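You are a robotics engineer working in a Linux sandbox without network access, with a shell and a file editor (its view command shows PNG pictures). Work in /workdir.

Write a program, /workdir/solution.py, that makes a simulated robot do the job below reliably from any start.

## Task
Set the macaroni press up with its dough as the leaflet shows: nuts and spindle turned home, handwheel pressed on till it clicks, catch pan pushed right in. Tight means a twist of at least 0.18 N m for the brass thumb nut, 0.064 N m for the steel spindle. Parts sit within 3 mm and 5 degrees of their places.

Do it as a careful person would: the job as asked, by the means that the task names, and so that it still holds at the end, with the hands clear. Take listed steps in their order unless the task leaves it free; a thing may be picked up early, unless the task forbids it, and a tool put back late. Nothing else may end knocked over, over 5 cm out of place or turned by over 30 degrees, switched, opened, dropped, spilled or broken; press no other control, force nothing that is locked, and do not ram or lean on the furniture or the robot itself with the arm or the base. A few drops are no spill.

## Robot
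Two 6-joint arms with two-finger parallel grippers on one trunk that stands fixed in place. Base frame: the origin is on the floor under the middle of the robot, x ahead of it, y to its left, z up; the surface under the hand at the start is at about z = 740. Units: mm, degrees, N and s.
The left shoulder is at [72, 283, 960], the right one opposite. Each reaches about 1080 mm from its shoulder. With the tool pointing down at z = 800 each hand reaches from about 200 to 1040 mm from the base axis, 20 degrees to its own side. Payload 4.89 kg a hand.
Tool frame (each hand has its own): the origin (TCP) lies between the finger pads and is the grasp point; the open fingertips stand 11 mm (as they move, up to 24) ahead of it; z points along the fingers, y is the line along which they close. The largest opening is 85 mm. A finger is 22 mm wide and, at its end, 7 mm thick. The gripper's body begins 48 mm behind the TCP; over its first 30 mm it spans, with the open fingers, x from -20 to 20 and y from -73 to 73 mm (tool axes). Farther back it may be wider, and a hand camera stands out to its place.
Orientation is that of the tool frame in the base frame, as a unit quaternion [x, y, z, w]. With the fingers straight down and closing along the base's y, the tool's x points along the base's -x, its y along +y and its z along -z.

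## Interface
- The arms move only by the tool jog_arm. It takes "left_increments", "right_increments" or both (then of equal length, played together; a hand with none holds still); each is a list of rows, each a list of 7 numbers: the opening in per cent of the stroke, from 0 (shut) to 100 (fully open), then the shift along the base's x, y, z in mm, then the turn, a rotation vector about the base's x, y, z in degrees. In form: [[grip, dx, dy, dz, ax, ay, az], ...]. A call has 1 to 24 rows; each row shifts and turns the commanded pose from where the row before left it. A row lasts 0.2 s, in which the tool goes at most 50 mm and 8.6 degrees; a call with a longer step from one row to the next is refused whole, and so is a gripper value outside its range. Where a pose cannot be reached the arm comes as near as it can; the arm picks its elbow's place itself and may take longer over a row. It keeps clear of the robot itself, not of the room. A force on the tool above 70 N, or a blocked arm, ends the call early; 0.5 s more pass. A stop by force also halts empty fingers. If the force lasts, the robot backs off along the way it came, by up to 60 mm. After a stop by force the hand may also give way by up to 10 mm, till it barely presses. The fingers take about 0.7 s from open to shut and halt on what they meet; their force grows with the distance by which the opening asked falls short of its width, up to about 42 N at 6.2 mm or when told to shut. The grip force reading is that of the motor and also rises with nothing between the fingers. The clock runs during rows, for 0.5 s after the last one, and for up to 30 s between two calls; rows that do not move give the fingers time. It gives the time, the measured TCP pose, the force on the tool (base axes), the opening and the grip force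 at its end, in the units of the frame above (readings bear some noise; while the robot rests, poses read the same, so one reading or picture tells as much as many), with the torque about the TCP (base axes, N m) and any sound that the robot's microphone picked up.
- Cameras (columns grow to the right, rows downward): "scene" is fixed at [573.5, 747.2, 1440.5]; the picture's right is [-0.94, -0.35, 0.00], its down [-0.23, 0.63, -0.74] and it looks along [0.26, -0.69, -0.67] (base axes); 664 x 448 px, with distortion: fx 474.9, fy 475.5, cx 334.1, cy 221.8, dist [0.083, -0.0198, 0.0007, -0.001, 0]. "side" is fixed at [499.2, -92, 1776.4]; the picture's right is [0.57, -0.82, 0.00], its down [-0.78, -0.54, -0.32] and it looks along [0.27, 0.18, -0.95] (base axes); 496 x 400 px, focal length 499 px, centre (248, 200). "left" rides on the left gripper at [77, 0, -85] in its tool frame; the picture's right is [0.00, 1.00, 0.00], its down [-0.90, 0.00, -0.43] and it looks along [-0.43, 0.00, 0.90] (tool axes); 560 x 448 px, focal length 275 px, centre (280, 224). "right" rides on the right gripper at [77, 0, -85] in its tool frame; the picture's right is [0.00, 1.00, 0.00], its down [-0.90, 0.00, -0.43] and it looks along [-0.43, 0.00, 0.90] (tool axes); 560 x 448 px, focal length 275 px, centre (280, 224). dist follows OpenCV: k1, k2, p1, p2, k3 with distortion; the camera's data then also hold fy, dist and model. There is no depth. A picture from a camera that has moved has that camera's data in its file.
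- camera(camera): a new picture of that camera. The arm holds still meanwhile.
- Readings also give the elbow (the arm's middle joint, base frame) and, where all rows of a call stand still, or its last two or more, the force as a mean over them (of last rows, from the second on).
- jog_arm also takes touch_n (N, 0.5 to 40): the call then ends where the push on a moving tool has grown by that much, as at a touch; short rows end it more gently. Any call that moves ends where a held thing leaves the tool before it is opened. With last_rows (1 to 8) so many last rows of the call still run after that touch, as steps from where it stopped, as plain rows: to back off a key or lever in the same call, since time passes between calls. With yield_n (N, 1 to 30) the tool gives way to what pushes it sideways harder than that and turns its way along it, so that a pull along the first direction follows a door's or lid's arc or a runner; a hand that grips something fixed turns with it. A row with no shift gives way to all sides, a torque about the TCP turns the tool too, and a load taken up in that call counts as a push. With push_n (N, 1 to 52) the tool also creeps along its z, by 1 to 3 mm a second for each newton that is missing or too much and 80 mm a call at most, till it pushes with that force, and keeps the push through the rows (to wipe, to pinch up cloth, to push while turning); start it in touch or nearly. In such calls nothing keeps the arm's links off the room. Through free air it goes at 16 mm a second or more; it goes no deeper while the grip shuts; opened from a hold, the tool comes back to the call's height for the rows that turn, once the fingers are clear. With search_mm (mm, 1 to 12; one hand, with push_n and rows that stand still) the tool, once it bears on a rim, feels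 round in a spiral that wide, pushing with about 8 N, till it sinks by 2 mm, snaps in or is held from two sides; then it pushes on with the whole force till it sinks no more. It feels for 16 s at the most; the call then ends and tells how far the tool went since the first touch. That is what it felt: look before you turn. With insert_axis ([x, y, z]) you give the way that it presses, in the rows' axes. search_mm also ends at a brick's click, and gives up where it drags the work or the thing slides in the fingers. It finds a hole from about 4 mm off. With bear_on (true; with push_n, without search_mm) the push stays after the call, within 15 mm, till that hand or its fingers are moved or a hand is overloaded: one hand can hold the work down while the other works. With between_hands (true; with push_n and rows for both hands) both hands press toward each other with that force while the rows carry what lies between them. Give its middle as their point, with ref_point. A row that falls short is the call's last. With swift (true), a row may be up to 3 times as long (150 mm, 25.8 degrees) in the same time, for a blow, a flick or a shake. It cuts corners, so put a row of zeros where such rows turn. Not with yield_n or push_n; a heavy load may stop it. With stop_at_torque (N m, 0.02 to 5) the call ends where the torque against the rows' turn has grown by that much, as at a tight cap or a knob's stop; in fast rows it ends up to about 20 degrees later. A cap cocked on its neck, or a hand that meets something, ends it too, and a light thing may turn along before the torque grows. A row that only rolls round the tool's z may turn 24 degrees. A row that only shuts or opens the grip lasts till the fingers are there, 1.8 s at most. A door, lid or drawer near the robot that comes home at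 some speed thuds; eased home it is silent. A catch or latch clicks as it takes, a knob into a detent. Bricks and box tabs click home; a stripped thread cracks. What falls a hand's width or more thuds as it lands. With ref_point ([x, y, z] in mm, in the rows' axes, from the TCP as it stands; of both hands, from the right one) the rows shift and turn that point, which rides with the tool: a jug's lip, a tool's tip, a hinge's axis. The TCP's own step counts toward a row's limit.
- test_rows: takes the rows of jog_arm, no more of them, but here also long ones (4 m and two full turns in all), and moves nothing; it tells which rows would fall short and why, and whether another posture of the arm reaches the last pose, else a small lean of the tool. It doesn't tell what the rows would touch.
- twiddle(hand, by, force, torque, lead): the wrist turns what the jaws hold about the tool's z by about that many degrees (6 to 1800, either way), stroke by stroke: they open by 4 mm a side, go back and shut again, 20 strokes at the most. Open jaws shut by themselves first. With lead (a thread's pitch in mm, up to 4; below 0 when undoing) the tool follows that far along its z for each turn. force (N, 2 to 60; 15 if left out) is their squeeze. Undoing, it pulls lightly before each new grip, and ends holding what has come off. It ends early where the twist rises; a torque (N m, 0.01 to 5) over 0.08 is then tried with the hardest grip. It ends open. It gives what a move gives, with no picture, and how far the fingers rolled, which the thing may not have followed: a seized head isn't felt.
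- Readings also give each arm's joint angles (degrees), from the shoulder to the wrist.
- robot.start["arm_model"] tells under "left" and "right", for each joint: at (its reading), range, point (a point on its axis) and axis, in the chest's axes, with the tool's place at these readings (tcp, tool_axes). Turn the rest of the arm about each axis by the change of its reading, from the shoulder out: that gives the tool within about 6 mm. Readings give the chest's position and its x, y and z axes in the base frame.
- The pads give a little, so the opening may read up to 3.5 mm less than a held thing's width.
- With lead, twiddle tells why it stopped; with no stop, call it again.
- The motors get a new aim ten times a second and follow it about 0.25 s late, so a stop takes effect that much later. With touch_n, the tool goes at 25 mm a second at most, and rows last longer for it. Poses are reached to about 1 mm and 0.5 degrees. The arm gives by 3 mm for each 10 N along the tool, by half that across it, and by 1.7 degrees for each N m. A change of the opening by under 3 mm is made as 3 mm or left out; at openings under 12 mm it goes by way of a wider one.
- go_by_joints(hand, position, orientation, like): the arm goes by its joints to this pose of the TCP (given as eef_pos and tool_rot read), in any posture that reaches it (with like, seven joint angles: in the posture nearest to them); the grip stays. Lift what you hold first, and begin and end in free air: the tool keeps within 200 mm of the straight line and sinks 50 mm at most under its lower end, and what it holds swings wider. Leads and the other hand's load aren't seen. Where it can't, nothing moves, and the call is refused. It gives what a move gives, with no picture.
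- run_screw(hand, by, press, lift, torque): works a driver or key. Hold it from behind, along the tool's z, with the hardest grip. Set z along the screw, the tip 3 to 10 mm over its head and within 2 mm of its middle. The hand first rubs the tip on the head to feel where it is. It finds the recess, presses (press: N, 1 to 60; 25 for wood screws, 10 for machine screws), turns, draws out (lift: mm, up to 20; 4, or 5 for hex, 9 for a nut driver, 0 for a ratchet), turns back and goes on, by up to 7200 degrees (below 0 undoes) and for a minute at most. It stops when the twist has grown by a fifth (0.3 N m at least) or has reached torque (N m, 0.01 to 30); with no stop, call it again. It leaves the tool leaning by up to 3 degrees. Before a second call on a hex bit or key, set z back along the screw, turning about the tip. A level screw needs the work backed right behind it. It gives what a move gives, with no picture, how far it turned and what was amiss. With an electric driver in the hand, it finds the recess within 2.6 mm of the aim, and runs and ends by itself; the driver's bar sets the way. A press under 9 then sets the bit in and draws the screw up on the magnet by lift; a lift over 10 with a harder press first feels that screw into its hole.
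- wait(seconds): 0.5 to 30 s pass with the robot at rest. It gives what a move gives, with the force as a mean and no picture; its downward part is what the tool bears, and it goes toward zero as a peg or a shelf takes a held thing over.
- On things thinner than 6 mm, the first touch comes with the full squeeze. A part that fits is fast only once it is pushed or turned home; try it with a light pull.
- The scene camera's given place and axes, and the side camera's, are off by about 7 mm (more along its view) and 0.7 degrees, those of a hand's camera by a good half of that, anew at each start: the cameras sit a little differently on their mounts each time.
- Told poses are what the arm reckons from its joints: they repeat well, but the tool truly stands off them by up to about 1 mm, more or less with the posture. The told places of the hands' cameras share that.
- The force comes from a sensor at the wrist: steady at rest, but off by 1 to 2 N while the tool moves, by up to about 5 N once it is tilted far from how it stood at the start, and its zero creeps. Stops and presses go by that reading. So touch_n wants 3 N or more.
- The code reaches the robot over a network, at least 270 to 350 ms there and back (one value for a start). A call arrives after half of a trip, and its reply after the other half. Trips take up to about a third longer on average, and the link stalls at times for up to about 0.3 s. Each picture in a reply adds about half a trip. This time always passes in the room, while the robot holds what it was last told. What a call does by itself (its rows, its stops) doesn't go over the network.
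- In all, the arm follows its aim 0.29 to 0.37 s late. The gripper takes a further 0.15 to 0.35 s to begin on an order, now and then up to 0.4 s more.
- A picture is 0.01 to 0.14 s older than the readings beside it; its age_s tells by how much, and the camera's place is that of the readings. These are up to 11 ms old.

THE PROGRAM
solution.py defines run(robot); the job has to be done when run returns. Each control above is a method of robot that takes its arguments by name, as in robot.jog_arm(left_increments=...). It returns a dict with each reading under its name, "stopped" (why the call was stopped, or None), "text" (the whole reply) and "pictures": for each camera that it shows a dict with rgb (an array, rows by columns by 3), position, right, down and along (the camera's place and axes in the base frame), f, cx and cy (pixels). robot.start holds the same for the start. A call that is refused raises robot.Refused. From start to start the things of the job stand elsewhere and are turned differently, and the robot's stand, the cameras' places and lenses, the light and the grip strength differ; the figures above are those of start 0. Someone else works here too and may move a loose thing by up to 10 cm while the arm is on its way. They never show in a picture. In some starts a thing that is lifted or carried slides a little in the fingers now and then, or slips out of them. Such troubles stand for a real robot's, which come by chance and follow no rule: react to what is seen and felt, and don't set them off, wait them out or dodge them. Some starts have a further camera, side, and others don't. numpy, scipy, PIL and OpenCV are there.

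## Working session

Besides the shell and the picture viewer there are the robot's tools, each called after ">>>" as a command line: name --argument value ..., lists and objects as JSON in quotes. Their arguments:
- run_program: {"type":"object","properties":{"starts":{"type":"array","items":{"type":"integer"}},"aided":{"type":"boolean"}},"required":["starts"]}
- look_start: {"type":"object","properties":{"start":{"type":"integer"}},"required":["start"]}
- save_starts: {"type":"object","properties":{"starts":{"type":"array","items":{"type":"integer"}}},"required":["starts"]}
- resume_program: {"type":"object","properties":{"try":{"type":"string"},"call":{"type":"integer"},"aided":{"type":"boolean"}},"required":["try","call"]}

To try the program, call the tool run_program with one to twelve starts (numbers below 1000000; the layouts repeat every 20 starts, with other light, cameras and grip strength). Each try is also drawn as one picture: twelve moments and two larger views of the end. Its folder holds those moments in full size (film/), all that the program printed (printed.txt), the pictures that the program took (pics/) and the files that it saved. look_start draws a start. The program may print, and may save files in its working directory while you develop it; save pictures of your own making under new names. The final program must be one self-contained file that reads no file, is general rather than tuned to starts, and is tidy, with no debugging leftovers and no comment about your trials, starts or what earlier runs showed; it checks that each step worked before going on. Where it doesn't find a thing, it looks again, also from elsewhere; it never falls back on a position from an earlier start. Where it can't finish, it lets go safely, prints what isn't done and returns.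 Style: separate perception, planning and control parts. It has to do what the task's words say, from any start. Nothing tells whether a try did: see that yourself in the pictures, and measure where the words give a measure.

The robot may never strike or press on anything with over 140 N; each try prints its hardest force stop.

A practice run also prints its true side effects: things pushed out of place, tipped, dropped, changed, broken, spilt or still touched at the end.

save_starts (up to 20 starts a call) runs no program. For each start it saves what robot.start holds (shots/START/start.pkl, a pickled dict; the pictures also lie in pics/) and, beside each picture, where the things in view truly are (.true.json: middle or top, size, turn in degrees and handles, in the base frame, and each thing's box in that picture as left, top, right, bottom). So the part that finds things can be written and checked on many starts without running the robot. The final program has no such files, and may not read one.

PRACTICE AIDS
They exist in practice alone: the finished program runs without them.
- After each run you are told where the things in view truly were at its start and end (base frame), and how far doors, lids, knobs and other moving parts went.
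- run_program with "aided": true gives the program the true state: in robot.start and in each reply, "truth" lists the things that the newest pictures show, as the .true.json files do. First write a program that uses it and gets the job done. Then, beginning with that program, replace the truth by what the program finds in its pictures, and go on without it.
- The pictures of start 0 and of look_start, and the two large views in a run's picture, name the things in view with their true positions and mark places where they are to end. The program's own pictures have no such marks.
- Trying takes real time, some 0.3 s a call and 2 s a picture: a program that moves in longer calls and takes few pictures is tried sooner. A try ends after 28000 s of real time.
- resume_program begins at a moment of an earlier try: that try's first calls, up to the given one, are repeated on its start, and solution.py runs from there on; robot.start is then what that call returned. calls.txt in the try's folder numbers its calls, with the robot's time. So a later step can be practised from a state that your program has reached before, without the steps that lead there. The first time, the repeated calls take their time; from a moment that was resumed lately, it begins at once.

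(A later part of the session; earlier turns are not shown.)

>>> run_program --starts '[40,41,42,44,48,49,58,59]' --aided true

```text
start 40: the program ran to its end; ended at 969 s after 386 calls; force stops 0; side effects: none; picture: runs/014_start40/film.png
truly, at the start (base frame, mm): red press stand middle [702.0, 12.0, 837.0], turned -82.0 degrees; brass macaroni die middle [622.0, 345.0, 757.0], turned 104.0 degrees; steel barrel middle [848.0, 215.0, 786.0], turned -46.0 degrees; pasta dough middle [698.0, 353.0, 776.0], turned -169.0 degrees; white plunger middle [612.0, 240.0, 761.0], turned 141.0 degrees; red press bridge middle [640.0, -209.0, 756.0], turned -88.0 degrees; steel catch pan middle [797.0, 312.0, 759.0], turned -90.0 degrees; brass thumb nut middle [729.0, -139.0, 757.0], turned -78.0 degrees; brass thumb nut middle [739.0, -235.0, 757.0], turned -106.0 degrees; steel spindle middle [811.0, -260.0, 792.0], turned -88.0 degrees; black handwheel middle [863.0, -163.0, 757.0], turned 84.0 degrees; fittings board middle [730.0, -207.0, 759.0], turned -88.0 degrees; dough board middle [740.0, 260.0, 744.0], turned -90.0 degrees
truly, at the end (base frame, mm): red press stand middle [702.0, 12.0, 837.0], turned -82.0 degrees; brass macaroni die middle [722.0, 14.0, 814.0], turned 72.0 degrees; steel barrel middle [722.0, 15.0, 847.0], turned -113.0 degrees; pasta dough middle [722.0, 13.0, 849.0], turned 137.0 degrees; white plunger middle [721.0, 15.0, 891.0], turned 106.0 degrees; red press bridge middle [722.0, 14.0, 915.0], turned -82.0 degrees; steel catch pan middle [797.0, 312.0, 759.0], turned -90.0 degrees; brass thumb nut middle [713.0, 78.0, 930.0], turned 9.0 degrees; brass thumb nut middle [731.0, -49.0, 930.0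], turned 21.0 degrees; steel spindle middle [789.0, 98.0, 756.0], turned -76.0 degrees; black handwheel middle [863.0, -163.0, 757.0], turned 84.0 degrees; blue t-shirt middle [748.0, 604.0, 784.0], its own corners (two of the hem, then the upper outer ends) [[859.0, 608.0, 743.0], [745.0, 605.0, 741.0], [848.0, 675.0, 741.0], [823.0, 545.0, 741.0]], the middle of its top edge [625.0, 636.0, 743.0], 12% lying open; dough board middle [740.0, 260.0, 744.0], turned -90.0 degrees; press leaflet middle [1016.0, 235.0, 873.0], turned -88.0 degrees; red napkin middle [719.0, -509.0, 758.0], its own corners [[714.0, -594.0, 741.0], [632.0, -475.0, 741.0], [662.0, -463.0, 741.0], [818.0, -476.0, 741.0]], 29% lying open; pasta basket middle [875.0, 439.0, 1472.0], turned -90.0 degrees
spindle: row 1 steps farther than a row can; nothing moved
spindle: a pose is out of reach
spindle: there is no room to put it down
spindle: there is no room to put it down
spindle: it is not to be seen
spindle: it is not to be seen
Traceback (most recent call last):
  File "solution.py", line 1666, in run
    try: _run(robot)
         ~~~~^^^^^^^
  File "solution.py", line 1611, in run
    Job(robot).run()
    ~~~~~~~~~~~~~~^^
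  File "solution.py", line 1603, in run
    self.attempt(seat.part.name, self.put_in, seat)
    ~~~~~~~~~~~~^^^^^^^^^^^^^^^^^^^^^^^^^^^^^^^^^^^
  File "solution.py", line 1594, in attempt
    raise Setback(f"{name} failed")
<run_path>.Setback: spindle failed

start 41: the program ran to its end; ended at 414 s after 189 calls; force stops 0; side effects: press dough broken; picture: runs/014_start41/film.png
truly, at the start (base frame, mm): red press stand middle [593.0, -23.0, 837.0], turned -7.0 degrees; brass macaroni die middle [491.0, 165.0, 757.0], turned 83.0 degrees; steel barrel middle [668.0, 176.0, 786.0], turned -95.0 degrees; pasta dough middle [494.0, 260.0, 776.0], turned 179.0 degrees; white plunger middle [586.0, 184.0, 763.0], turned -95.0 degrees; red press bridge middle [501.0, -274.0, 756.0], turned -78.0 degrees; steel catch pan middle [637.0, 291.0, 759.0], turned 49.0 degrees; brass thumb nut middle [551.0, -159.0, 752.0], turned -114.0 degrees; brass thumb nut middle [552.0, -280.0, 757.0], turned 72.0 degrees; steel spindle middle [679.0, -293.0, 792.0], turned -78.0 degrees; black handwheel middle [669.0, -216.0, 762.0], turned 43.0 degrees; dough board middle [588.0, 229.0, 744.0], turned -95.0 degrees; fittings board middle [589.0, -256.0, 759.0], turned -78.0 degrees; press leaflet middle [849.0, 148.0, 873.0], turned -96.0 degrees; blue t-shirt middle [598.0, 554.0, 784.0], its own corners (two of the hem, then the upper outer ends) [[709.0, 558.0, 743.0], [595.0, 555.0, 741.0], [698.0, 625.0, 741.0], [673.0, 495.0, 741.0]], the middle of its top edge [475.0, 586.0, 743.0], 12% lying open
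truly, at the end (base frame, mm): red press stand middle [593.0, -23.0, 837.0], turned -7.0 degrees; steel barrel middle [597.0, -2.0, 847.0], turned -102.0 degrees; pasta dough middle [596.0, -2.0, 849.0], turned 156.0 degrees; white plunger middle [586.0, 184.0, 763.0], turned -95.0 degrees; red press bridge middle [501.0, -274.0, 756.0], turned -78.0 degrees; steel catch pan middle [637.0, 292.0, 759.0], turned 49.0 degrees; brass thumb nut middle [551.0, -159.0, 752.0], turned -114.0 degrees; brass thumb nut middle [552.0, -280.0, 757.0], turned 72.0 degrees; steel spindle middle [679.0, -293.0, 792.0], turned -78.0 degrees; black handwheel middle [669.0, -216.0, 762.0], turned 43.0 degrees; red napkin middle [569.0, -559.0, 758.0], its own corners [[564.0, -644.0, 741.0], [482.0, -525.0, 741.0], [512.0, -513.0, 741.0], [668.0, -526.0, 741.0]], 29% lying open; blue t-shirt middle [598.0, 554.0, 784.0], its own corners (two of the hem, then the upper outer ends) [[709.0, 558.0, 743.0], [595.0, 555.0, 741.0], [698.0, 625.0, 741.0], [673.0, 495.0, 741.0]], the middle of its top edge [475.0, 586.0, 743.0], 12% lying open; fittings board middle [589.0, -256.0, 759.0], turned -78.0 degrees; dough board middle [588.0, 229.0, 744.0], turned -95.0 degrees
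dough: it slipped out
dough: it is not where it was
dough: it is not to be seen
dough: it is not to be seen
dough: it is not to be seen
Traceback (most recent call last):
  File "solution.py", line 1666, in run
    try: _run(robot)
         ~~~~^^^^^^^
  File "solution.py", line 1611, in run
    Job(robot).run()
    ~~~~~~~~~~~~~~^^
  File "solution.py", line 1603, in run
    self.attempt(seat.part.name, self.put_in, seat)
    ~~~~~~~~~~~~^^^^^^^^^^^^^^^^^^^^^^^^^^^^^^^^^^^
  File "solution.py", line 1594, in attempt
    raise Setback(f"{name} failed")
<run_path>.Setback: dough failed

start 42: the program ran to its end; ended at 297 s after 136 calls; force stops 0; side effects: press dough broken; picture: runs/014_start42/film.png
truly, at the start (base frame, mm): red press stand middle [683.0, -131.0, 837.0], turned -164.0 degrees; brass macaroni die middle [592.0, 73.0, 757.0], turned -154.0 degrees; steel barrel middle [791.0, 34.0, 786.0], turned -137.0 degrees; pasta dough middle [649.0, 177.0, 776.0], turned -48.0 degrees; white plunger middle [701.0, 64.0, 763.0], turned -86.0 degrees; red press bridge middle [580.0, -352.0, 756.0], turned 87.0 degrees; steel catch pan middle [764.0, 200.0, 759.0], turned -101.0 degrees; brass thumb nut middle [677.0, -273.0, 757.0], turned -127.0 degrees; brass thumb nut middle [667.0, -424.0, 757.0], turned 137.0 degrees; steel spindle middle [759.0, -413.0, 792.0], turned -89.0 degrees; black handwheel middle [777.0, -342.0, 762.0], turned 97.0 degrees; fittings board middle [677.0, -360.0, 759.0], turned -89.0 degrees; dough board middle [696.0, 108.0, 744.0], turned -86.0 degrees; red napkin middle [669.0, -658.0, 758.0], its own corners [[664.0, -743.0, 741.0], [583.0, -625.0, 741.0], [612.0, -613.0, 741.0], [769.0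, -625.0, 741.0]], 29% lying open
truly, at the end (base frame, mm): red press stand middle [683.0, -131.0, 837.0], turned -164.0 degrees; brass macaroni die middle [689.0, -151.0, 814.0], turned -148.0 degrees; steel barrel middle [688.0, -151.0, 847.0], turned -121.0 degrees; pasta dough middle [651.0, 182.0, 776.0], turned -45.0 degrees; white plunger middle [701.0, 64.0, 763.0], turned -86.0 degrees; red press bridge middle [580.0, -352.0, 756.0], turned 87.0 degrees; steel catch pan middle [764.0, 200.0, 759.0], turned -101.0 degrees; brass thumb nut middle [677.0, -273.0, 757.0], turned -127.0 degrees; brass thumb nut middle [667.0, -424.0, 757.0], turned 137.0 degrees; steel spindle middle [759.0, -413.0, 792.0], turned -89.0 degrees; black handwheel middle [777.0, -342.0, 762.0], turned 97.0 degrees; dough board middle [696.0, 109.0, 744.0], turned -86.0 degrees; blue t-shirt middle [697.0, 455.0, 784.0], its own corners (two of the hem, then the upper outer ends) [[809.0, 458.0, 743.0], [695.0, 455.0, 741.0], [797.0, 526.0, 741.0], [773.0, 395.0, 741.0]], the middle of its top edge [574.0, 486.0, 743.0], 12% lying open; press leaflet middle [958.0, 92.0, 873.0], turned -87.0 degrees; fittings board middle [677.0, -360.0, 759.0], turned -89.0 degrees; red napkin middle [669.0, -658.0, 758.0], its own corners [[664.0, -743.0, 741.0], [583.0, -625.0, 741.0], [612.0, -613.0, 741.0], [769.0, -625.0, 741.0]], 29% lying open
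dough: stopped in row 1 (left hand): the held thing left the tool; the commanded pose is now the measured one
dough: the fingers missed it
dough: the fingers missed it
dough: the fingers missed it
dough: stopped in row 1 (left hand): the held thing left the tool; the commanded pose is now the measured one
Traceback (most recent call last):
  File "solution.py", line 1666, in run
    try: _run(robot)
         ~~~~^^^^^^^
  File "solution.py", line 1611, in run
    Job(robot).run()
    ~~~~~~~~~~~~~~^^
  File "solution.py", line 1603, in run
    self.attempt(seat.part.name, self.put_in, seat)
    ~~~~~~~~~~~~^^^^^^^^^^^^^^^^^^^^^^^^^^^^^^^^^^^
  File "solution.py", line 1594, in attempt
    raise Setback(f"{name} failed")
<run_path>.Setback: dough failed

start 44: the program ran to its end; ended at 1017 s after 414 calls; force stops 0; side effects: none; picture: runs/014_start44/film.png
truly, at the start (base frame, mm): red press stand middle [653.0, 44.0, 837.0], turned -97.0 degrees; brass macaroni die middle [610.0, 215.0, 757.0], turned -90.0 degrees; steel barrel middle [798.0, 233.0, 786.0], turned 90.0 degrees; pasta dough middle [655.0, 413.0, 764.0], turned -7.0 degrees; white plunger middle [692.0, 215.0, 763.0], turned -90.0 degrees; red press bridge middle [562.0, -217.0, 755.0], turned 138.0 degrees; steel catch pan middle [790.0, 372.0, 756.0], turned 180.0 degrees; brass thumb nut middle [697.0, -165.0, 757.0], turned 37.0 degrees; brass thumb nut middle [680.0, -280.0, 757.0], turned 21.0 degrees; steel spindle middle [770.0, -265.0, 792.0], turned -90.0 degrees; black handwheel middle [780.0, -117.0, 762.0], turned -173.0 degrees; fittings board middle [690.0, -210.0, 759.0], turned -90.0 degrees; dough board middle [690.0, 260.0, 744.0], turned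 -90.0 degrees; blue t-shirt middle [698.0, 604.0, 784.0], its own corners (two of the hem, then the upper outer ends) [[809.0, 608.0, 743.0], [695.0, 605.0, 741.0], [798.0, 675.0, 741.0], [773.0, 545.0, 741.0]], the middle of its top edge [575.0, 636.0, 743.0], 12% lying open; red napkin middle [669.0, -509.0, 758.0], its own corners [[664.0, -594.0, 741.0], [582.0, -475.0, 741.0], [612.0, -463.0, 741.0], [768.0, -476.0, 741.0]], 29% lying open
truly, at the end (base frame, mm): red press stand middle [652.0, 45.0, 837.0], turned -97.0 degrees; brass macaroni die middle [672.0, 42.0, 814.0], turned -111.0 degrees; steel barrel middle [671.0, 42.0, 847.0], turned 9.0 degrees; pasta dough middle [672.0, 44.0, 849.0], turned 30.0 degrees; white plunger middle [672.0, 42.0, 891.0], turned -127.0 degrees; red press bridge middle [672.0, 43.0, 915.0], turned -97.0 degrees; steel catch pan middle [655.0, 45.0, 764.0], turned -97.0 degrees; brass thumb nut middle [664.0, -21.0, 930.0], turned 139.0 degrees; brass thumb nut middle [680.0, 106.0, 930.0], turned 151.0 degrees; steel spindle middle [672.0, 43.0, 950.0], turned -126.0 degrees; black handwheel middle [672.0, 43.0, 995.0], turned -164.0 degrees; dough board middle [690.0, 260.0, 744.0], turned -90.0 degrees; red napkin middle [669.0, -509.0, 758.0], its own corners [[664.0, -594.0, 741.0], [582.0, -475.0, 741.0], [612.0, -463.0, 741.0], [768.0, -476.0, 741.0]], 29% lying open; fittings board middle [690.0, -210.0, 759.0], turned -90.0 degrees; press leaflet middle [969.0, 229.0, 873.0], turned -86.0 degrees
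pan pushed in: it is not on the stand
pan pushed in: it is not on the stand
pan pushed in: it is not on the stand
pan pushed in: it is not on the stand
pan pushed in: it is not on the stand
Traceback (most recent call last):
  File "solution.py", line 1666, in run
    try: _run(robot)
         ~~~~^^^^^^^
  File "solution.py", line 1611, in run
    Job(robot).run()
    ~~~~~~~~~~~~~~^^
  File "solution.py", line 1606, in run
    self.attempt("pan pushed in", self.push_pan)
    ~~~~~~~~~~~~^^^^^^^^^^^^^^^^^^^^^^^^^^^^^^^^
  File "solution.py", line 1594, in attempt
    raise Setback(f"{name} failed")
<run_path>.Setback: pan pushed in failed

start 48: the program ran to its end; ended at 340 s after 144 calls; force stops 0; side effects: none; picture: runs/014_start48/film.png
truly, at the start (base frame, mm): red press stand middle [702.0, 20.0, 837.0], turned 95.0 degrees; brass macaroni die middle [561.0, 186.0, 757.0], turned 73.0 degrees; steel barrel middle [740.0, 199.0, 786.0], turned 77.0 degrees; pasta dough middle [526.0, 294.0, 776.0], turned -47.0 degrees; white plunger middle [664.0, 183.0, 763.0], turned -87.0 degrees; red press bridge middle [550.0, -210.0, 756.0], turned -90.0 degrees; steel catch pan middle [680.0, 361.0, 759.0], turned 173.0 degrees; brass thumb nut middle [630.0, -132.0, 757.0], turned -10.0 degrees; brass thumb nut middle [631.0, -337.0, 748.0], turned 57.0 degrees; steel spindle middle [720.0, -265.0, 792.0], turned -90.0 degrees; black handwheel middle [704.0, -195.0, 762.0], turned 29.0 degrees; fittings board middle [640.0, -210.0, 759.0], turned -90.0 degrees; dough board middle [640.0, 260.0, 744.0], turned -90.0 degrees; press leaflet middle [910.0, 238.0, 873.0], turned -91.0 degrees; blue t-shirt middle [647.0, 605.0, 784.0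], its own corners (two of the hem, then the upper outer ends) [[759.0, 608.0, 743.0], [645.0, 605.0, 741.0], [747.0, 676.0, 741.0], [723.0, 545.0, 741.0]], the middle of its top edge [524.0, 636.0, 743.0], 12% lying open; red napkin middle [619.0, -508.0, 758.0], its own corners [[614.0, -593.0, 741.0], [533.0, -475.0, 741.0], [562.0, -463.0, 741.0], [719.0, -475.0, 741.0]], 29% lying open
truly, at the end (base frame, mm): red press stand middle [702.0, 20.0, 837.0], turned 95.0 degrees; brass macaroni die middle [682.0, 18.0, 814.0], turned 72.0 degrees; steel barrel middle [740.0, 199.0, 786.0], turned 77.0 degrees; pasta dough middle [526.0, 294.0, 776.0], turned -47.0 degrees; white plunger middle [664.0, 183.0, 763.0], turned -87.0 degrees; red press bridge middle [550.0, -210.0, 756.0], turned -90.0 degrees; steel catch pan middle [721.0, 479.0, 750.0], turned 120.0 degrees; brass thumb nut middle [630.0, -132.0, 757.0], turned -10.0 degrees; brass thumb nut middle [631.0, -337.0, 748.0], turned 57.0 degrees; steel spindle middle [720.0, -265.0, 792.0], turned -90.0 degrees; black handwheel middle [704.0, -195.0, 762.0], turned 29.0 degrees; blue t-shirt middle [647.0, 605.0, 784.0], its own corners (two of the hem, then the upper outer ends) [[759.0, 608.0, 743.0], [645.0, 605.0, 741.0], [747.0, 676.0, 741.0], [723.0, 545.0, 741.0]], the middle of its top edge [524.0, 636.0, 743.0], 12% lying open; dough board middle [640.0, 260.0, 744.0], turned -90.0 degrees; press leaflet middle [910.0, 238.0, 873.0], turned -91.0 degrees; red napkin middle [619.0, -508.0, 758.0], its own corners [[614.0, -593.0, 741.0], [533.0, -475.0, 741.0], [562.0, -463.0, 741.0], [719.0, -475.0, 741.0]], 29% lying open; fittings board middle [640.0, -210.0, 759.0], turned -90.0 degrees
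pan laid: a pose is out of reach
pan laid: a pose is out of reach
pan laid: a pose is out of reach
pan laid: a pose is out of reach
pan laid: a pose is out of reach
Traceback (most recent call last):
  File "solution.py", line 1666, in run
    try: _run(robot)
         ~~~~^^^^^^^
  File "solution.py", line 1611, in run
    Job(robot).run()
    ~~~~~~~~~~~~~~^^
  File "solution.py", line 1605, in run
    self.attempt("pan laid", self.lay_pan)
    ~~~~~~~~~~~~^^^^^^^^^^^^^^^^^^^^^^^^^^
  File "solution.py", line 1594, in attempt
    raise Setback(f"{name} failed")
<run_path>.Setback: pan laid failed

start 49: the program ran to its end; ended at 1153 s after 444 calls; force stops 0; side effects: none; picture: runs/014_start49/film.png
truly, at the start (base frame, mm): red press stand middle [640.0, 25.0, 837.0], turned -90.0 degrees; brass macaroni die middle [551.0, 278.0, 757.0], turned 141.0 degrees; steel barrel middle [754.0, 173.0, 783.0], turned -163.0 degrees; pasta dough middle [560.0, 412.0, 764.0], turned 155.0 degrees; white plunger middle [642.0, 215.0, 763.0], turned -90.0 degrees; red press bridge middle [521.0, -180.0, 756.0], turned 126.0 degrees; steel catch pan middle [723.0, 330.0, 759.0], turned -73.0 degrees; brass thumb nut middle [692.0, -222.0, 757.0], turned -152.0 degrees; brass thumb nut middle [628.0, -303.0, 757.0], turned 0.0 degrees; steel spindle middle [723.0, -273.0, 792.0], turned -87.0 degrees; black handwheel middle [772.0, -154.0, 758.0], turned 32.0 degrees; dough board middle [640.0, 260.0, 744.0], turned -90.0 degrees; press leaflet middle [919.0, 187.0, 873.0], turned -93.0 degrees; blue t-shirt middle [648.0, 604.0, 784.0], its own corners (two of the hem, then the upper outer ends) [[759.0, 608.0, 743.0], [645.0, 605.0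, 741.0], [748.0, 675.0, 741.0], [723.0, 545.0, 741.0]], the middle of its top edge [525.0, 636.0, 743.0], 12% lying open; fittings board middle [640.0, -222.0, 759.0], turned -87.0 degrees
truly, at the end (base frame, mm): red press stand middle [640.0, 25.0, 837.0], turned -90.0 degrees; brass macaroni die middle [660.0, 25.0, 814.0], turned 144.0 degrees; steel barrel middle [661.0, 25.0, 847.0], turned 137.0 degrees; pasta dough middle [659.0, 23.0, 849.0], turned -2.0 degrees; white plunger middle [660.0, 25.0, 891.0], turned -135.0 degrees; red press bridge middle [660.0, 24.0, 915.0], turned -90.0 degrees; steel catch pan middle [643.0, 24.0, 764.0], turned -90.0 degrees; brass thumb nut middle [660.0, -39.0, 930.0], turned 32.0 degrees; brass thumb nut middle [660.0, 89.0, 930.0], turned 104.0 degrees; steel spindle middle [660.0, 24.0, 950.0], turned -114.0 degrees; black handwheel middle [660.0, 24.0, 995.0], turned 130.0 degrees; red napkin middle [619.0, -509.0, 758.0], its own corners [[614.0, -594.0, 741.0], [532.0, -475.0, 741.0], [562.0, -463.0, 741.0], [718.0, -476.0, 741.0]], 29% lying open; dough board middle [640.0, 260.0, 744.0], turned -90.0 degrees; fittings board middle [640.0, -222.0, 759.0], turned -87.0 degrees; press leaflet middle [919.0, 187.0, 873.0], turned -93.0 degrees
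left side: the stand does not look as it should
pan pushed in: it is not on the stand
pan pushed in: it is not on the stand
pan pushed in: it is not on the stand
pan pushed in: it is not on the stand
pan pushed in: it is not on the stand
Traceback (most recent call last):
  File "solution.py", line 1666, in run
    try: _run(robot)
         ~~~~^^^^^^^
  File "solution.py", line 1611, in run
    Job(robot).run()
    ~~~~~~~~~~~~~~^^
  File "solution.py", line 1606, in run
    self.attempt("pan pushed in", self.push_pan)
    ~~~~~~~~~~~~^^^^^^^^^^^^^^^^^^^^^^^^^^^^^^^^
  File "solution.py", line 1594, in attempt
    raise Setback(f"{name} failed")
<run_path>.Setback: pan pushed in failed

start 58: the program ran to its end; ended at 785 s after 320 calls; force stops 0; side effects: none; picture: runs/014_start58/film.png
truly, at the start (base frame, mm): red press stand middle [767.0, 16.0, 837.0], turned 13.0 degrees; brass macaroni die middle [631.0, 233.0, 757.0], turned -89.0 degrees; steel barrel middle [859.0, 157.0, 782.0], turned -2.0 degrees; pasta dough middle [632.0, 334.0, 776.0], turned -38.0 degrees; white plunger middle [706.0, 181.0, 763.0], turned -88.0 degrees; red press bridge middle [673.0, -217.0, 756.0], turned -85.0 degrees; steel catch pan middle [795.0, 280.0, 759.0], turned 52.0 degrees; brass thumb nut middle [769.0, -213.0, 757.0], turned 89.0 degrees; brass thumb nut middle [708.0, -337.0, 748.0], turned 86.0 degrees; steel spindle middle [821.0, -251.0, 792.0], turned -86.0 degrees; black handwheel middle [808.0, -151.0, 762.0], turned -86.0 degrees; dough board middle [740.0, 260.0, 744.0], turned -90.0 degrees; blue t-shirt middle [747.0, 605.0, 784.0], its own corners (two of the hem, then the upper outer ends) [[859.0, 608.0, 743.0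], [745.0, 605.0, 741.0], [847.0, 676.0, 741.0], [823.0, 545.0, 741.0]], the middle of its top edge [624.0, 636.0, 743.0], 12% lying open; fittings board middle [737.0, -202.0, 759.0], turned -86.0 degrees; red napkin middle [719.0, -508.0, 758.0], its own corners [[714.0, -593.0, 741.0], [633.0, -475.0, 741.0], [662.0, -463.0, 741.0], [819.0, -475.0, 741.0]], 29% lying open; press leaflet middle [1019.0, 237.0, 873.0], turned -90.0 degrees
truly, at the end (base frame, mm): red press stand middle [767.0, 16.0, 837.0], turned 13.0 degrees; brass macaroni die middle [763.0, 35.0, 814.0], turned -38.0 degrees; steel barrel middle [762.0, 36.0, 847.0], turned -19.0 degrees; pasta dough middle [762.0, 35.0, 849.0], turned -102.0 degrees; white plunger middle [763.0, 36.0, 891.0], turned -91.0 degrees; red press bridge middle [763.0, 36.0, 915.0], turned -167.0 degrees; steel catch pan middle [795.0, 280.0, 759.0], turned 52.0 degrees; brass thumb nut middle [700.0, 21.0, 930.0], turned -131.0 degrees; brass thumb nut middle [825.0, 50.0, 930.0], turned -153.0 degrees; steel spindle middle [821.0, -251.0, 792.0], turned -86.0 degrees; black handwheel middle [808.0, -151.0, 762.0], turned -86.0 degrees; dough board middle [740.0, 260.0, 744.0], turned -90.0 degrees; press leaflet middle [1019.0, 237.0, 873.0], turned -90.0 degrees; blue t-shirt middle [747.0, 605.0, 784.0], its own corners (two of the hem, then the upper outer ends) [[859.0, 608.0, 743.0], [745.0, 605.0, 741.0], [847.0, 676.0, 741.0], [823.0, 545.0, 741.0]], the middle of its top edge [624.0, 636.0, 743.0], 12% lying open; red napkin middle [719.0, -508.0, 758.0], its own corners [[714.0, -593.0, 741.0], [633.0, -475.0, 741.0], [662.0, -463.0, 741.0], [819.0, -475.0, 741.0]], 29% lying open
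pan laid: it was moved
pan laid: it was moved
pan laid: it was moved
pan laid: it was moved
pan laid: it was moved
Traceback (most recent call last):
  File "solution.py", line 1666, in run
    try: _run(robot)
         ~~~~^^^^^^^
  File "solution.py", line 1611, in run
    Job(robot).run()
    ~~~~~~~~~~~~~~^^
  File "solution.py", line 1605, in run
    self.attempt("pan laid", self.lay_pan)
    ~~~~~~~~~~~~^^^^^^^^^^^^^^^^^^^^^^^^^^
  File "solution.py", line 1594, in attempt
    raise Setback(f"{name} failed")
<run_path>.Setback: pan laid failed

start 59: the program ran to its end; ended at 330 s after 148 calls; force stops 0; side effects: press dough broken; picture: runs/014_start59/film.png
truly, at the start (base frame, mm): red press stand middle [780.0, -85.0, 837.0], turned -87.0 degrees; brass macaroni die middle [657.0, 71.0, 757.0], turned 96.0 degrees; steel barrel middle [848.0, 124.0, 786.0], turned -69.0 degrees; pasta dough middle [612.0, 217.0, 776.0], turned 67.0 degrees; white plunger middle [733.0, 117.0, 763.0], turned -89.0 degrees; red press bridge middle [610.0, -310.0, 755.0], turned 123.0 degrees; steel catch pan middle [786.0, 215.0, 759.0], turned -89.0 degrees; brass thumb nut middle [742.0, -317.0, 757.0], turned -145.0 degrees; brass thumb nut middle [689.0, -439.0, 748.0], turned 117.0 degrees; steel spindle middle [820.0, -365.0, 792.0], turned -90.0 degrees; black handwheel middle [805.0, -298.0, 762.0], turned 85.0 degrees; dough board middle [730.0, 162.0, 744.0], turned -89.0 degrees; fittings board middle [740.0, -310.0, 759.0], turned -90.0 degrees; blue t-shirt middle [747.0, 505.0, 784.0], its own corners (two of the hem, then the upper outer ends) [[859.0, 508.0, 743.0], [745.0, 505.0, 741.0], [847.0, 576.0, 741.0], [823.0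, 445.0, 741.0]], the middle of its top edge [624.0, 536.0, 743.0], 12% lying open
truly, at the end (base frame, mm): red press stand middle [780.0, -85.0, 837.0], turned -87.0 degrees; brass macaroni die middle [800.0, -83.0, 814.0], turned 99.0 degrees; steel barrel middle [799.0, -84.0, 847.0], turned -125.0 degrees; pasta dough middle [616.0, -11.0, 767.0], turned 57.0 degrees; white plunger middle [733.0, 117.0, 763.0], turned -89.0 degrees; red press bridge middle [610.0, -310.0, 755.0], turned 123.0 degrees; steel catch pan middle [786.0, 215.0, 759.0], turned -89.0 degrees; brass thumb nut middle [742.0, -317.0, 757.0], turned -145.0 degrees; brass thumb nut middle [689.0, -439.0, 748.0], turned 117.0 degrees; steel spindle middle [820.0, -365.0, 792.0], turned -90.0 degrees; black handwheel middle [805.0, -298.0, 762.0], turned 85.0 degrees; dough board middle [730.0, 162.0, 744.0], turned -89.0 degrees; fittings board middle [740.0, -310.0, 759.0], turned -90.0 degrees; press leaflet middle [1015.0, 108.0, 873.0], turned -90.0 degrees; blue t-shirt middle [747.0, 505.0, 784.0], its own corners (two of the hem, then the upper outer ends) [[859.0, 508.0, 743.0], [745.0, 505.0, 741.0], [847.0, 576.0, 741.0], [823.0, 445.0, 741.0]], the middle of its top edge [624.0, 536.0, 743.0], 12% lying open
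dough: stopped in row 1 (right hand): the held thing left the tool; the commanded pose is now the measured one
dough: stopped in row 1 (right hand): the held thing left the tool; the commanded pose is now the measured one
dough: it slipped out
dough: the fingers missed it
dough: the fingers missed it
Traceback (most recent call last):
  File "solution.py", line 1666, in run
    try: _run(robot)
         ~~~~^^^^^^^
  File "solution.py", line 1611, in run
    Job(robot).run()
    ~~~~~~~~~~~~~~^^
  File "solution.py", line 1603, in run
    self.attempt(seat.part.name, self.put_in, seat)
    ~~~~~~~~~~~~^^^^^^^^^^^^^^^^^^^^^^^^^^^^^^^^^^^
  File "solution.py", line 1594, in attempt
    raise Setback(f"{name} failed")
<run_path>.Setback: dough failed
```

```bash
cd /workdir && ls && wc -l src/*.py && cat build.sh && cat z_debug.py && cat lg.sh
```

```text
__pycache__
build.sh
cal.pkl
cal4_left.npy
cal4_right.npy
calib_off.py
collect.py
common.py
dev.py
ds.py
explore1.py
explore2.py
explore3.py
explore4.py
explore5.py
explore6.py
explore7.py
explore8.py
lay.py
lg.sh
lib0.py
pics
poses.pkl
poses2.pkl
rp.py
runs
shots
solution.py
src
src_v1
start0
t1.py
t10.py
t11.py
t12.py
t13.py
t2.py
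t20.py
t21.py
t22.py
t23.py
t24.py
t25.py
t26.py
t27.py
t28.py
t3.py
t30.py
t31.py
t32.py
t4.py
t5.py
t6.py
t7.py
t8.py
t9.py
tools.py
v
z_debug.py
  390 src/a_geometry.py
  341 src/b_perception.py
  333 src/c_planning.py
  547 src/d_control.py
 1611 total
#!/bin/bash
cd /workdir; cat src/[a-z]_*.py > solution.py
[ "$1" = final ] || cat z_debug.py >> solution.py
[ -n "$2" ] && cat $2 >> solution.py
python -m py_compile solution.py && echo built $(wc -l < solution.py)


# ---------------------------------------------------------------- development only
import pickle as _pk, traceback as _tb, time as _time
np.set_printoptions(precision=2,suppress=True,linewidth=200)
_LOG=open('log.txt','w'); _PICS=[]; _T=[0.0]; _TRUTH={}
def _log(*a): print(f'{_T[0]:6.1f}',*a,file=_LOG,flush=True)
def _ps(p): return 'None' if p is None else f'{p.p.round(1)} y{p.yaw:.0f} t{p.tilt:.1f}'
def _wrap(owner,name,after):
    f=owner[name] if isinstance(owner,dict) else getattr(owner,name)
    def g(*a,**k):
        r=f(*a,**k); after(r,*a,**k); return r
    if isinstance(owner,dict): owner[name]=g
    else: setattr(owner,name,g)
def _truth(reply):
    for t in reply.get('truth') or []:
        if 'nut' in t['name']: _TRUTH.setdefault('nut',{})[t['centre'][2]>900,round(t['centre'][0]/40),round(t['centre'][1]/40)]=t
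        else: _TRUTH[t['name'].split()[-1]]=t
    _TRUTH['last']=reply.get('truth')
def _tr(name): return [(*map(int,t['centre']),int(t.get('yaw')),int(t.get('tilt'))) for t in _TRUTH.get('last') or [] if t['name'].endswith(name)]
def _jog(r,arm,steps,**o):
    _T[0]=arm.reply.get('time_s',_T[0]); _truth(arm.reply)
    _log(f'  jog {arm.side[0]} n{len(steps)} {o or ""} p{arm.pose.p.round(1)} roll{arm.roll:.0f} w{arm.read("gripper_width")}/{arm.opening:.0f} ff{arm.read("finger_force")} F{arm.read("contact_force")} Mz{arm.read("moment")[2]}',(r or '')[:130],arm.reply.get('heard') or '')
_wrap(Arm,'jog',_jog)
def _look(arm):
    r=arm.robot.camera(camera=arm.side); pic=r['pictures'][arm.side]; _truth(r)
    v=View(pic,arm.camera,arm.read('gripper_width')); v.index=len(_PICS); g=arm.grasp
    _PICS.append(dict(pic,rgb=cv2.imencode('.png',pic['rgb'])[1],side=arm.side,w=float(arm.read('gripper_width')),mount=(arm.camera.mount.p,arm.camera.mount.R),truth=r.get('truth'),
        stand=arm.scene.stand and (arm.scene.stand.p,arm.scene.stand.R),seated=len(arm.scene.seated),held=g and (g.part.name,g.hold.p,g.hold.R)))
    _log(f' look #{v.index} {arm.side[0]}',(v.tool.p-arm.pose.p).round(1)); return v
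Arm.look=_look
G=globals()
_wrap(G,'search',lambda r,views,part,*a,**k:_log(' search',part.name,[v.index for v in views],[f'{s.score:.2f} {_ps(s.pose)}' for s in r[:3]]))
_wrap(G,'examine',lambda r,views,s:_log(' examine',r.part.name,f'{r.score:.2f} ev{evidence(views,r):.0f}',_ps(r.pose),r.middle.round(1),_tr(r.part.name)))
_wrap(G,'calibrate',lambda r,cam,*a:_log(' calibrate',_ps(r[0]),f'{r[1]:.2f}',gap(NOMINAL_MOUNT,cam.mount)*[1,1,1,57,57,57]))
_wrap(G,'held_pose',lambda r,v,part,e,pv,sq:_log(' held',part.name,f'{r[1]:.2f}',gap(e,r[0])*[1,1,1,57,57,57],'at',(v.tool@r[0])([0,0,part.height/2]).round(1),f't{(v.tool@r[0]).tilt:.0f}',_tr(part.name)))
for _n in ('plan_grasp','plan_pan_grasp'):
    _wrap(G,_n,lambda r,*a:_log(' grasp',f'{r[0]:.2f}',r[1] and f'grip {r[1].grip.middle} lean {r[1].lean} spare {r[1].spare} {_ps(r[1].tool)}'))
for _n in ('plan_seating','plan_put_down','plan_pan_push'):
    _wrap(G,_n,lambda r,*a,_n=_n:_log(' '+_n,f'{r[0]:.2f}',_ps(r[1])))
_wrap(G,'plan_pan_turn',lambda r,*a:_log(' pan turn',r))
_wrap(G,'seat_check',lambda r,v,part,*a:_log(' seat check',part.name,r,_tr(part.name)))
_wrap(Job,'follow_stand',lambda r,j,a,v:_log(' stand',_ps(j.scene.stand),'%.2f'%fit([v],STAND.shape,j.scene.stand,six(.1,.01),(1.5,),j.scene.press()[1:]+([(a.grasp.part.shape,v.tool@a.grasp.hold.inverse())] if a.grasp else []))[1]))
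_wrap(Job,'pan_on_stand',lambda r,j,a:_log(' pan on stand',_ps(r),_tr('pan')))
_wrap(Job,'lower',lambda r,j,a,seat,tool:_log(' lowered',seat.part.name,(a.pose.p-tool.p).round(1),_tr(seat.part.name)))
_wrap(Screwing,'_turn',lambda r,s,*a,**k:_log(f' screw height {s.height:.1f} twist {s.arm.read("moment")[2]-s.zero:.2f}',_tr('nut' if s.thread.pitch<2 else 'spindle')))
_print=print
def print(*a,**k):
    if 'file' not in k:
        _log('==',*a)
        if str(a[0]).endswith('done'): return
    _print(*a,**k)
_run=run
def run(robot):
    try: _run(robot)
    except Exception: _log(_tb.format_exc()); _print(_tb.format_exc()[-600:])
    finally: _pk.dump(_PICS,open('pics.pkl','wb'))
#!/bin/bash
# lg.sh run from to [pattern to drop]
awk -v a=$2 -v b=$3 '$1+0>=a && $1+0<=b' runs/$1/log.txt | grep -v -E "${4:-XXXX}" | sed -e 's/stopped in row/ROW/; s/(right hand)//; s/(left hand)//; s/  */ /g; s/; the commanded.*//; s/the force on the tool changed by.*/TOUCH/; s/the torque grew.*/TORQUE/' | cut -c1-${W:-170}
```

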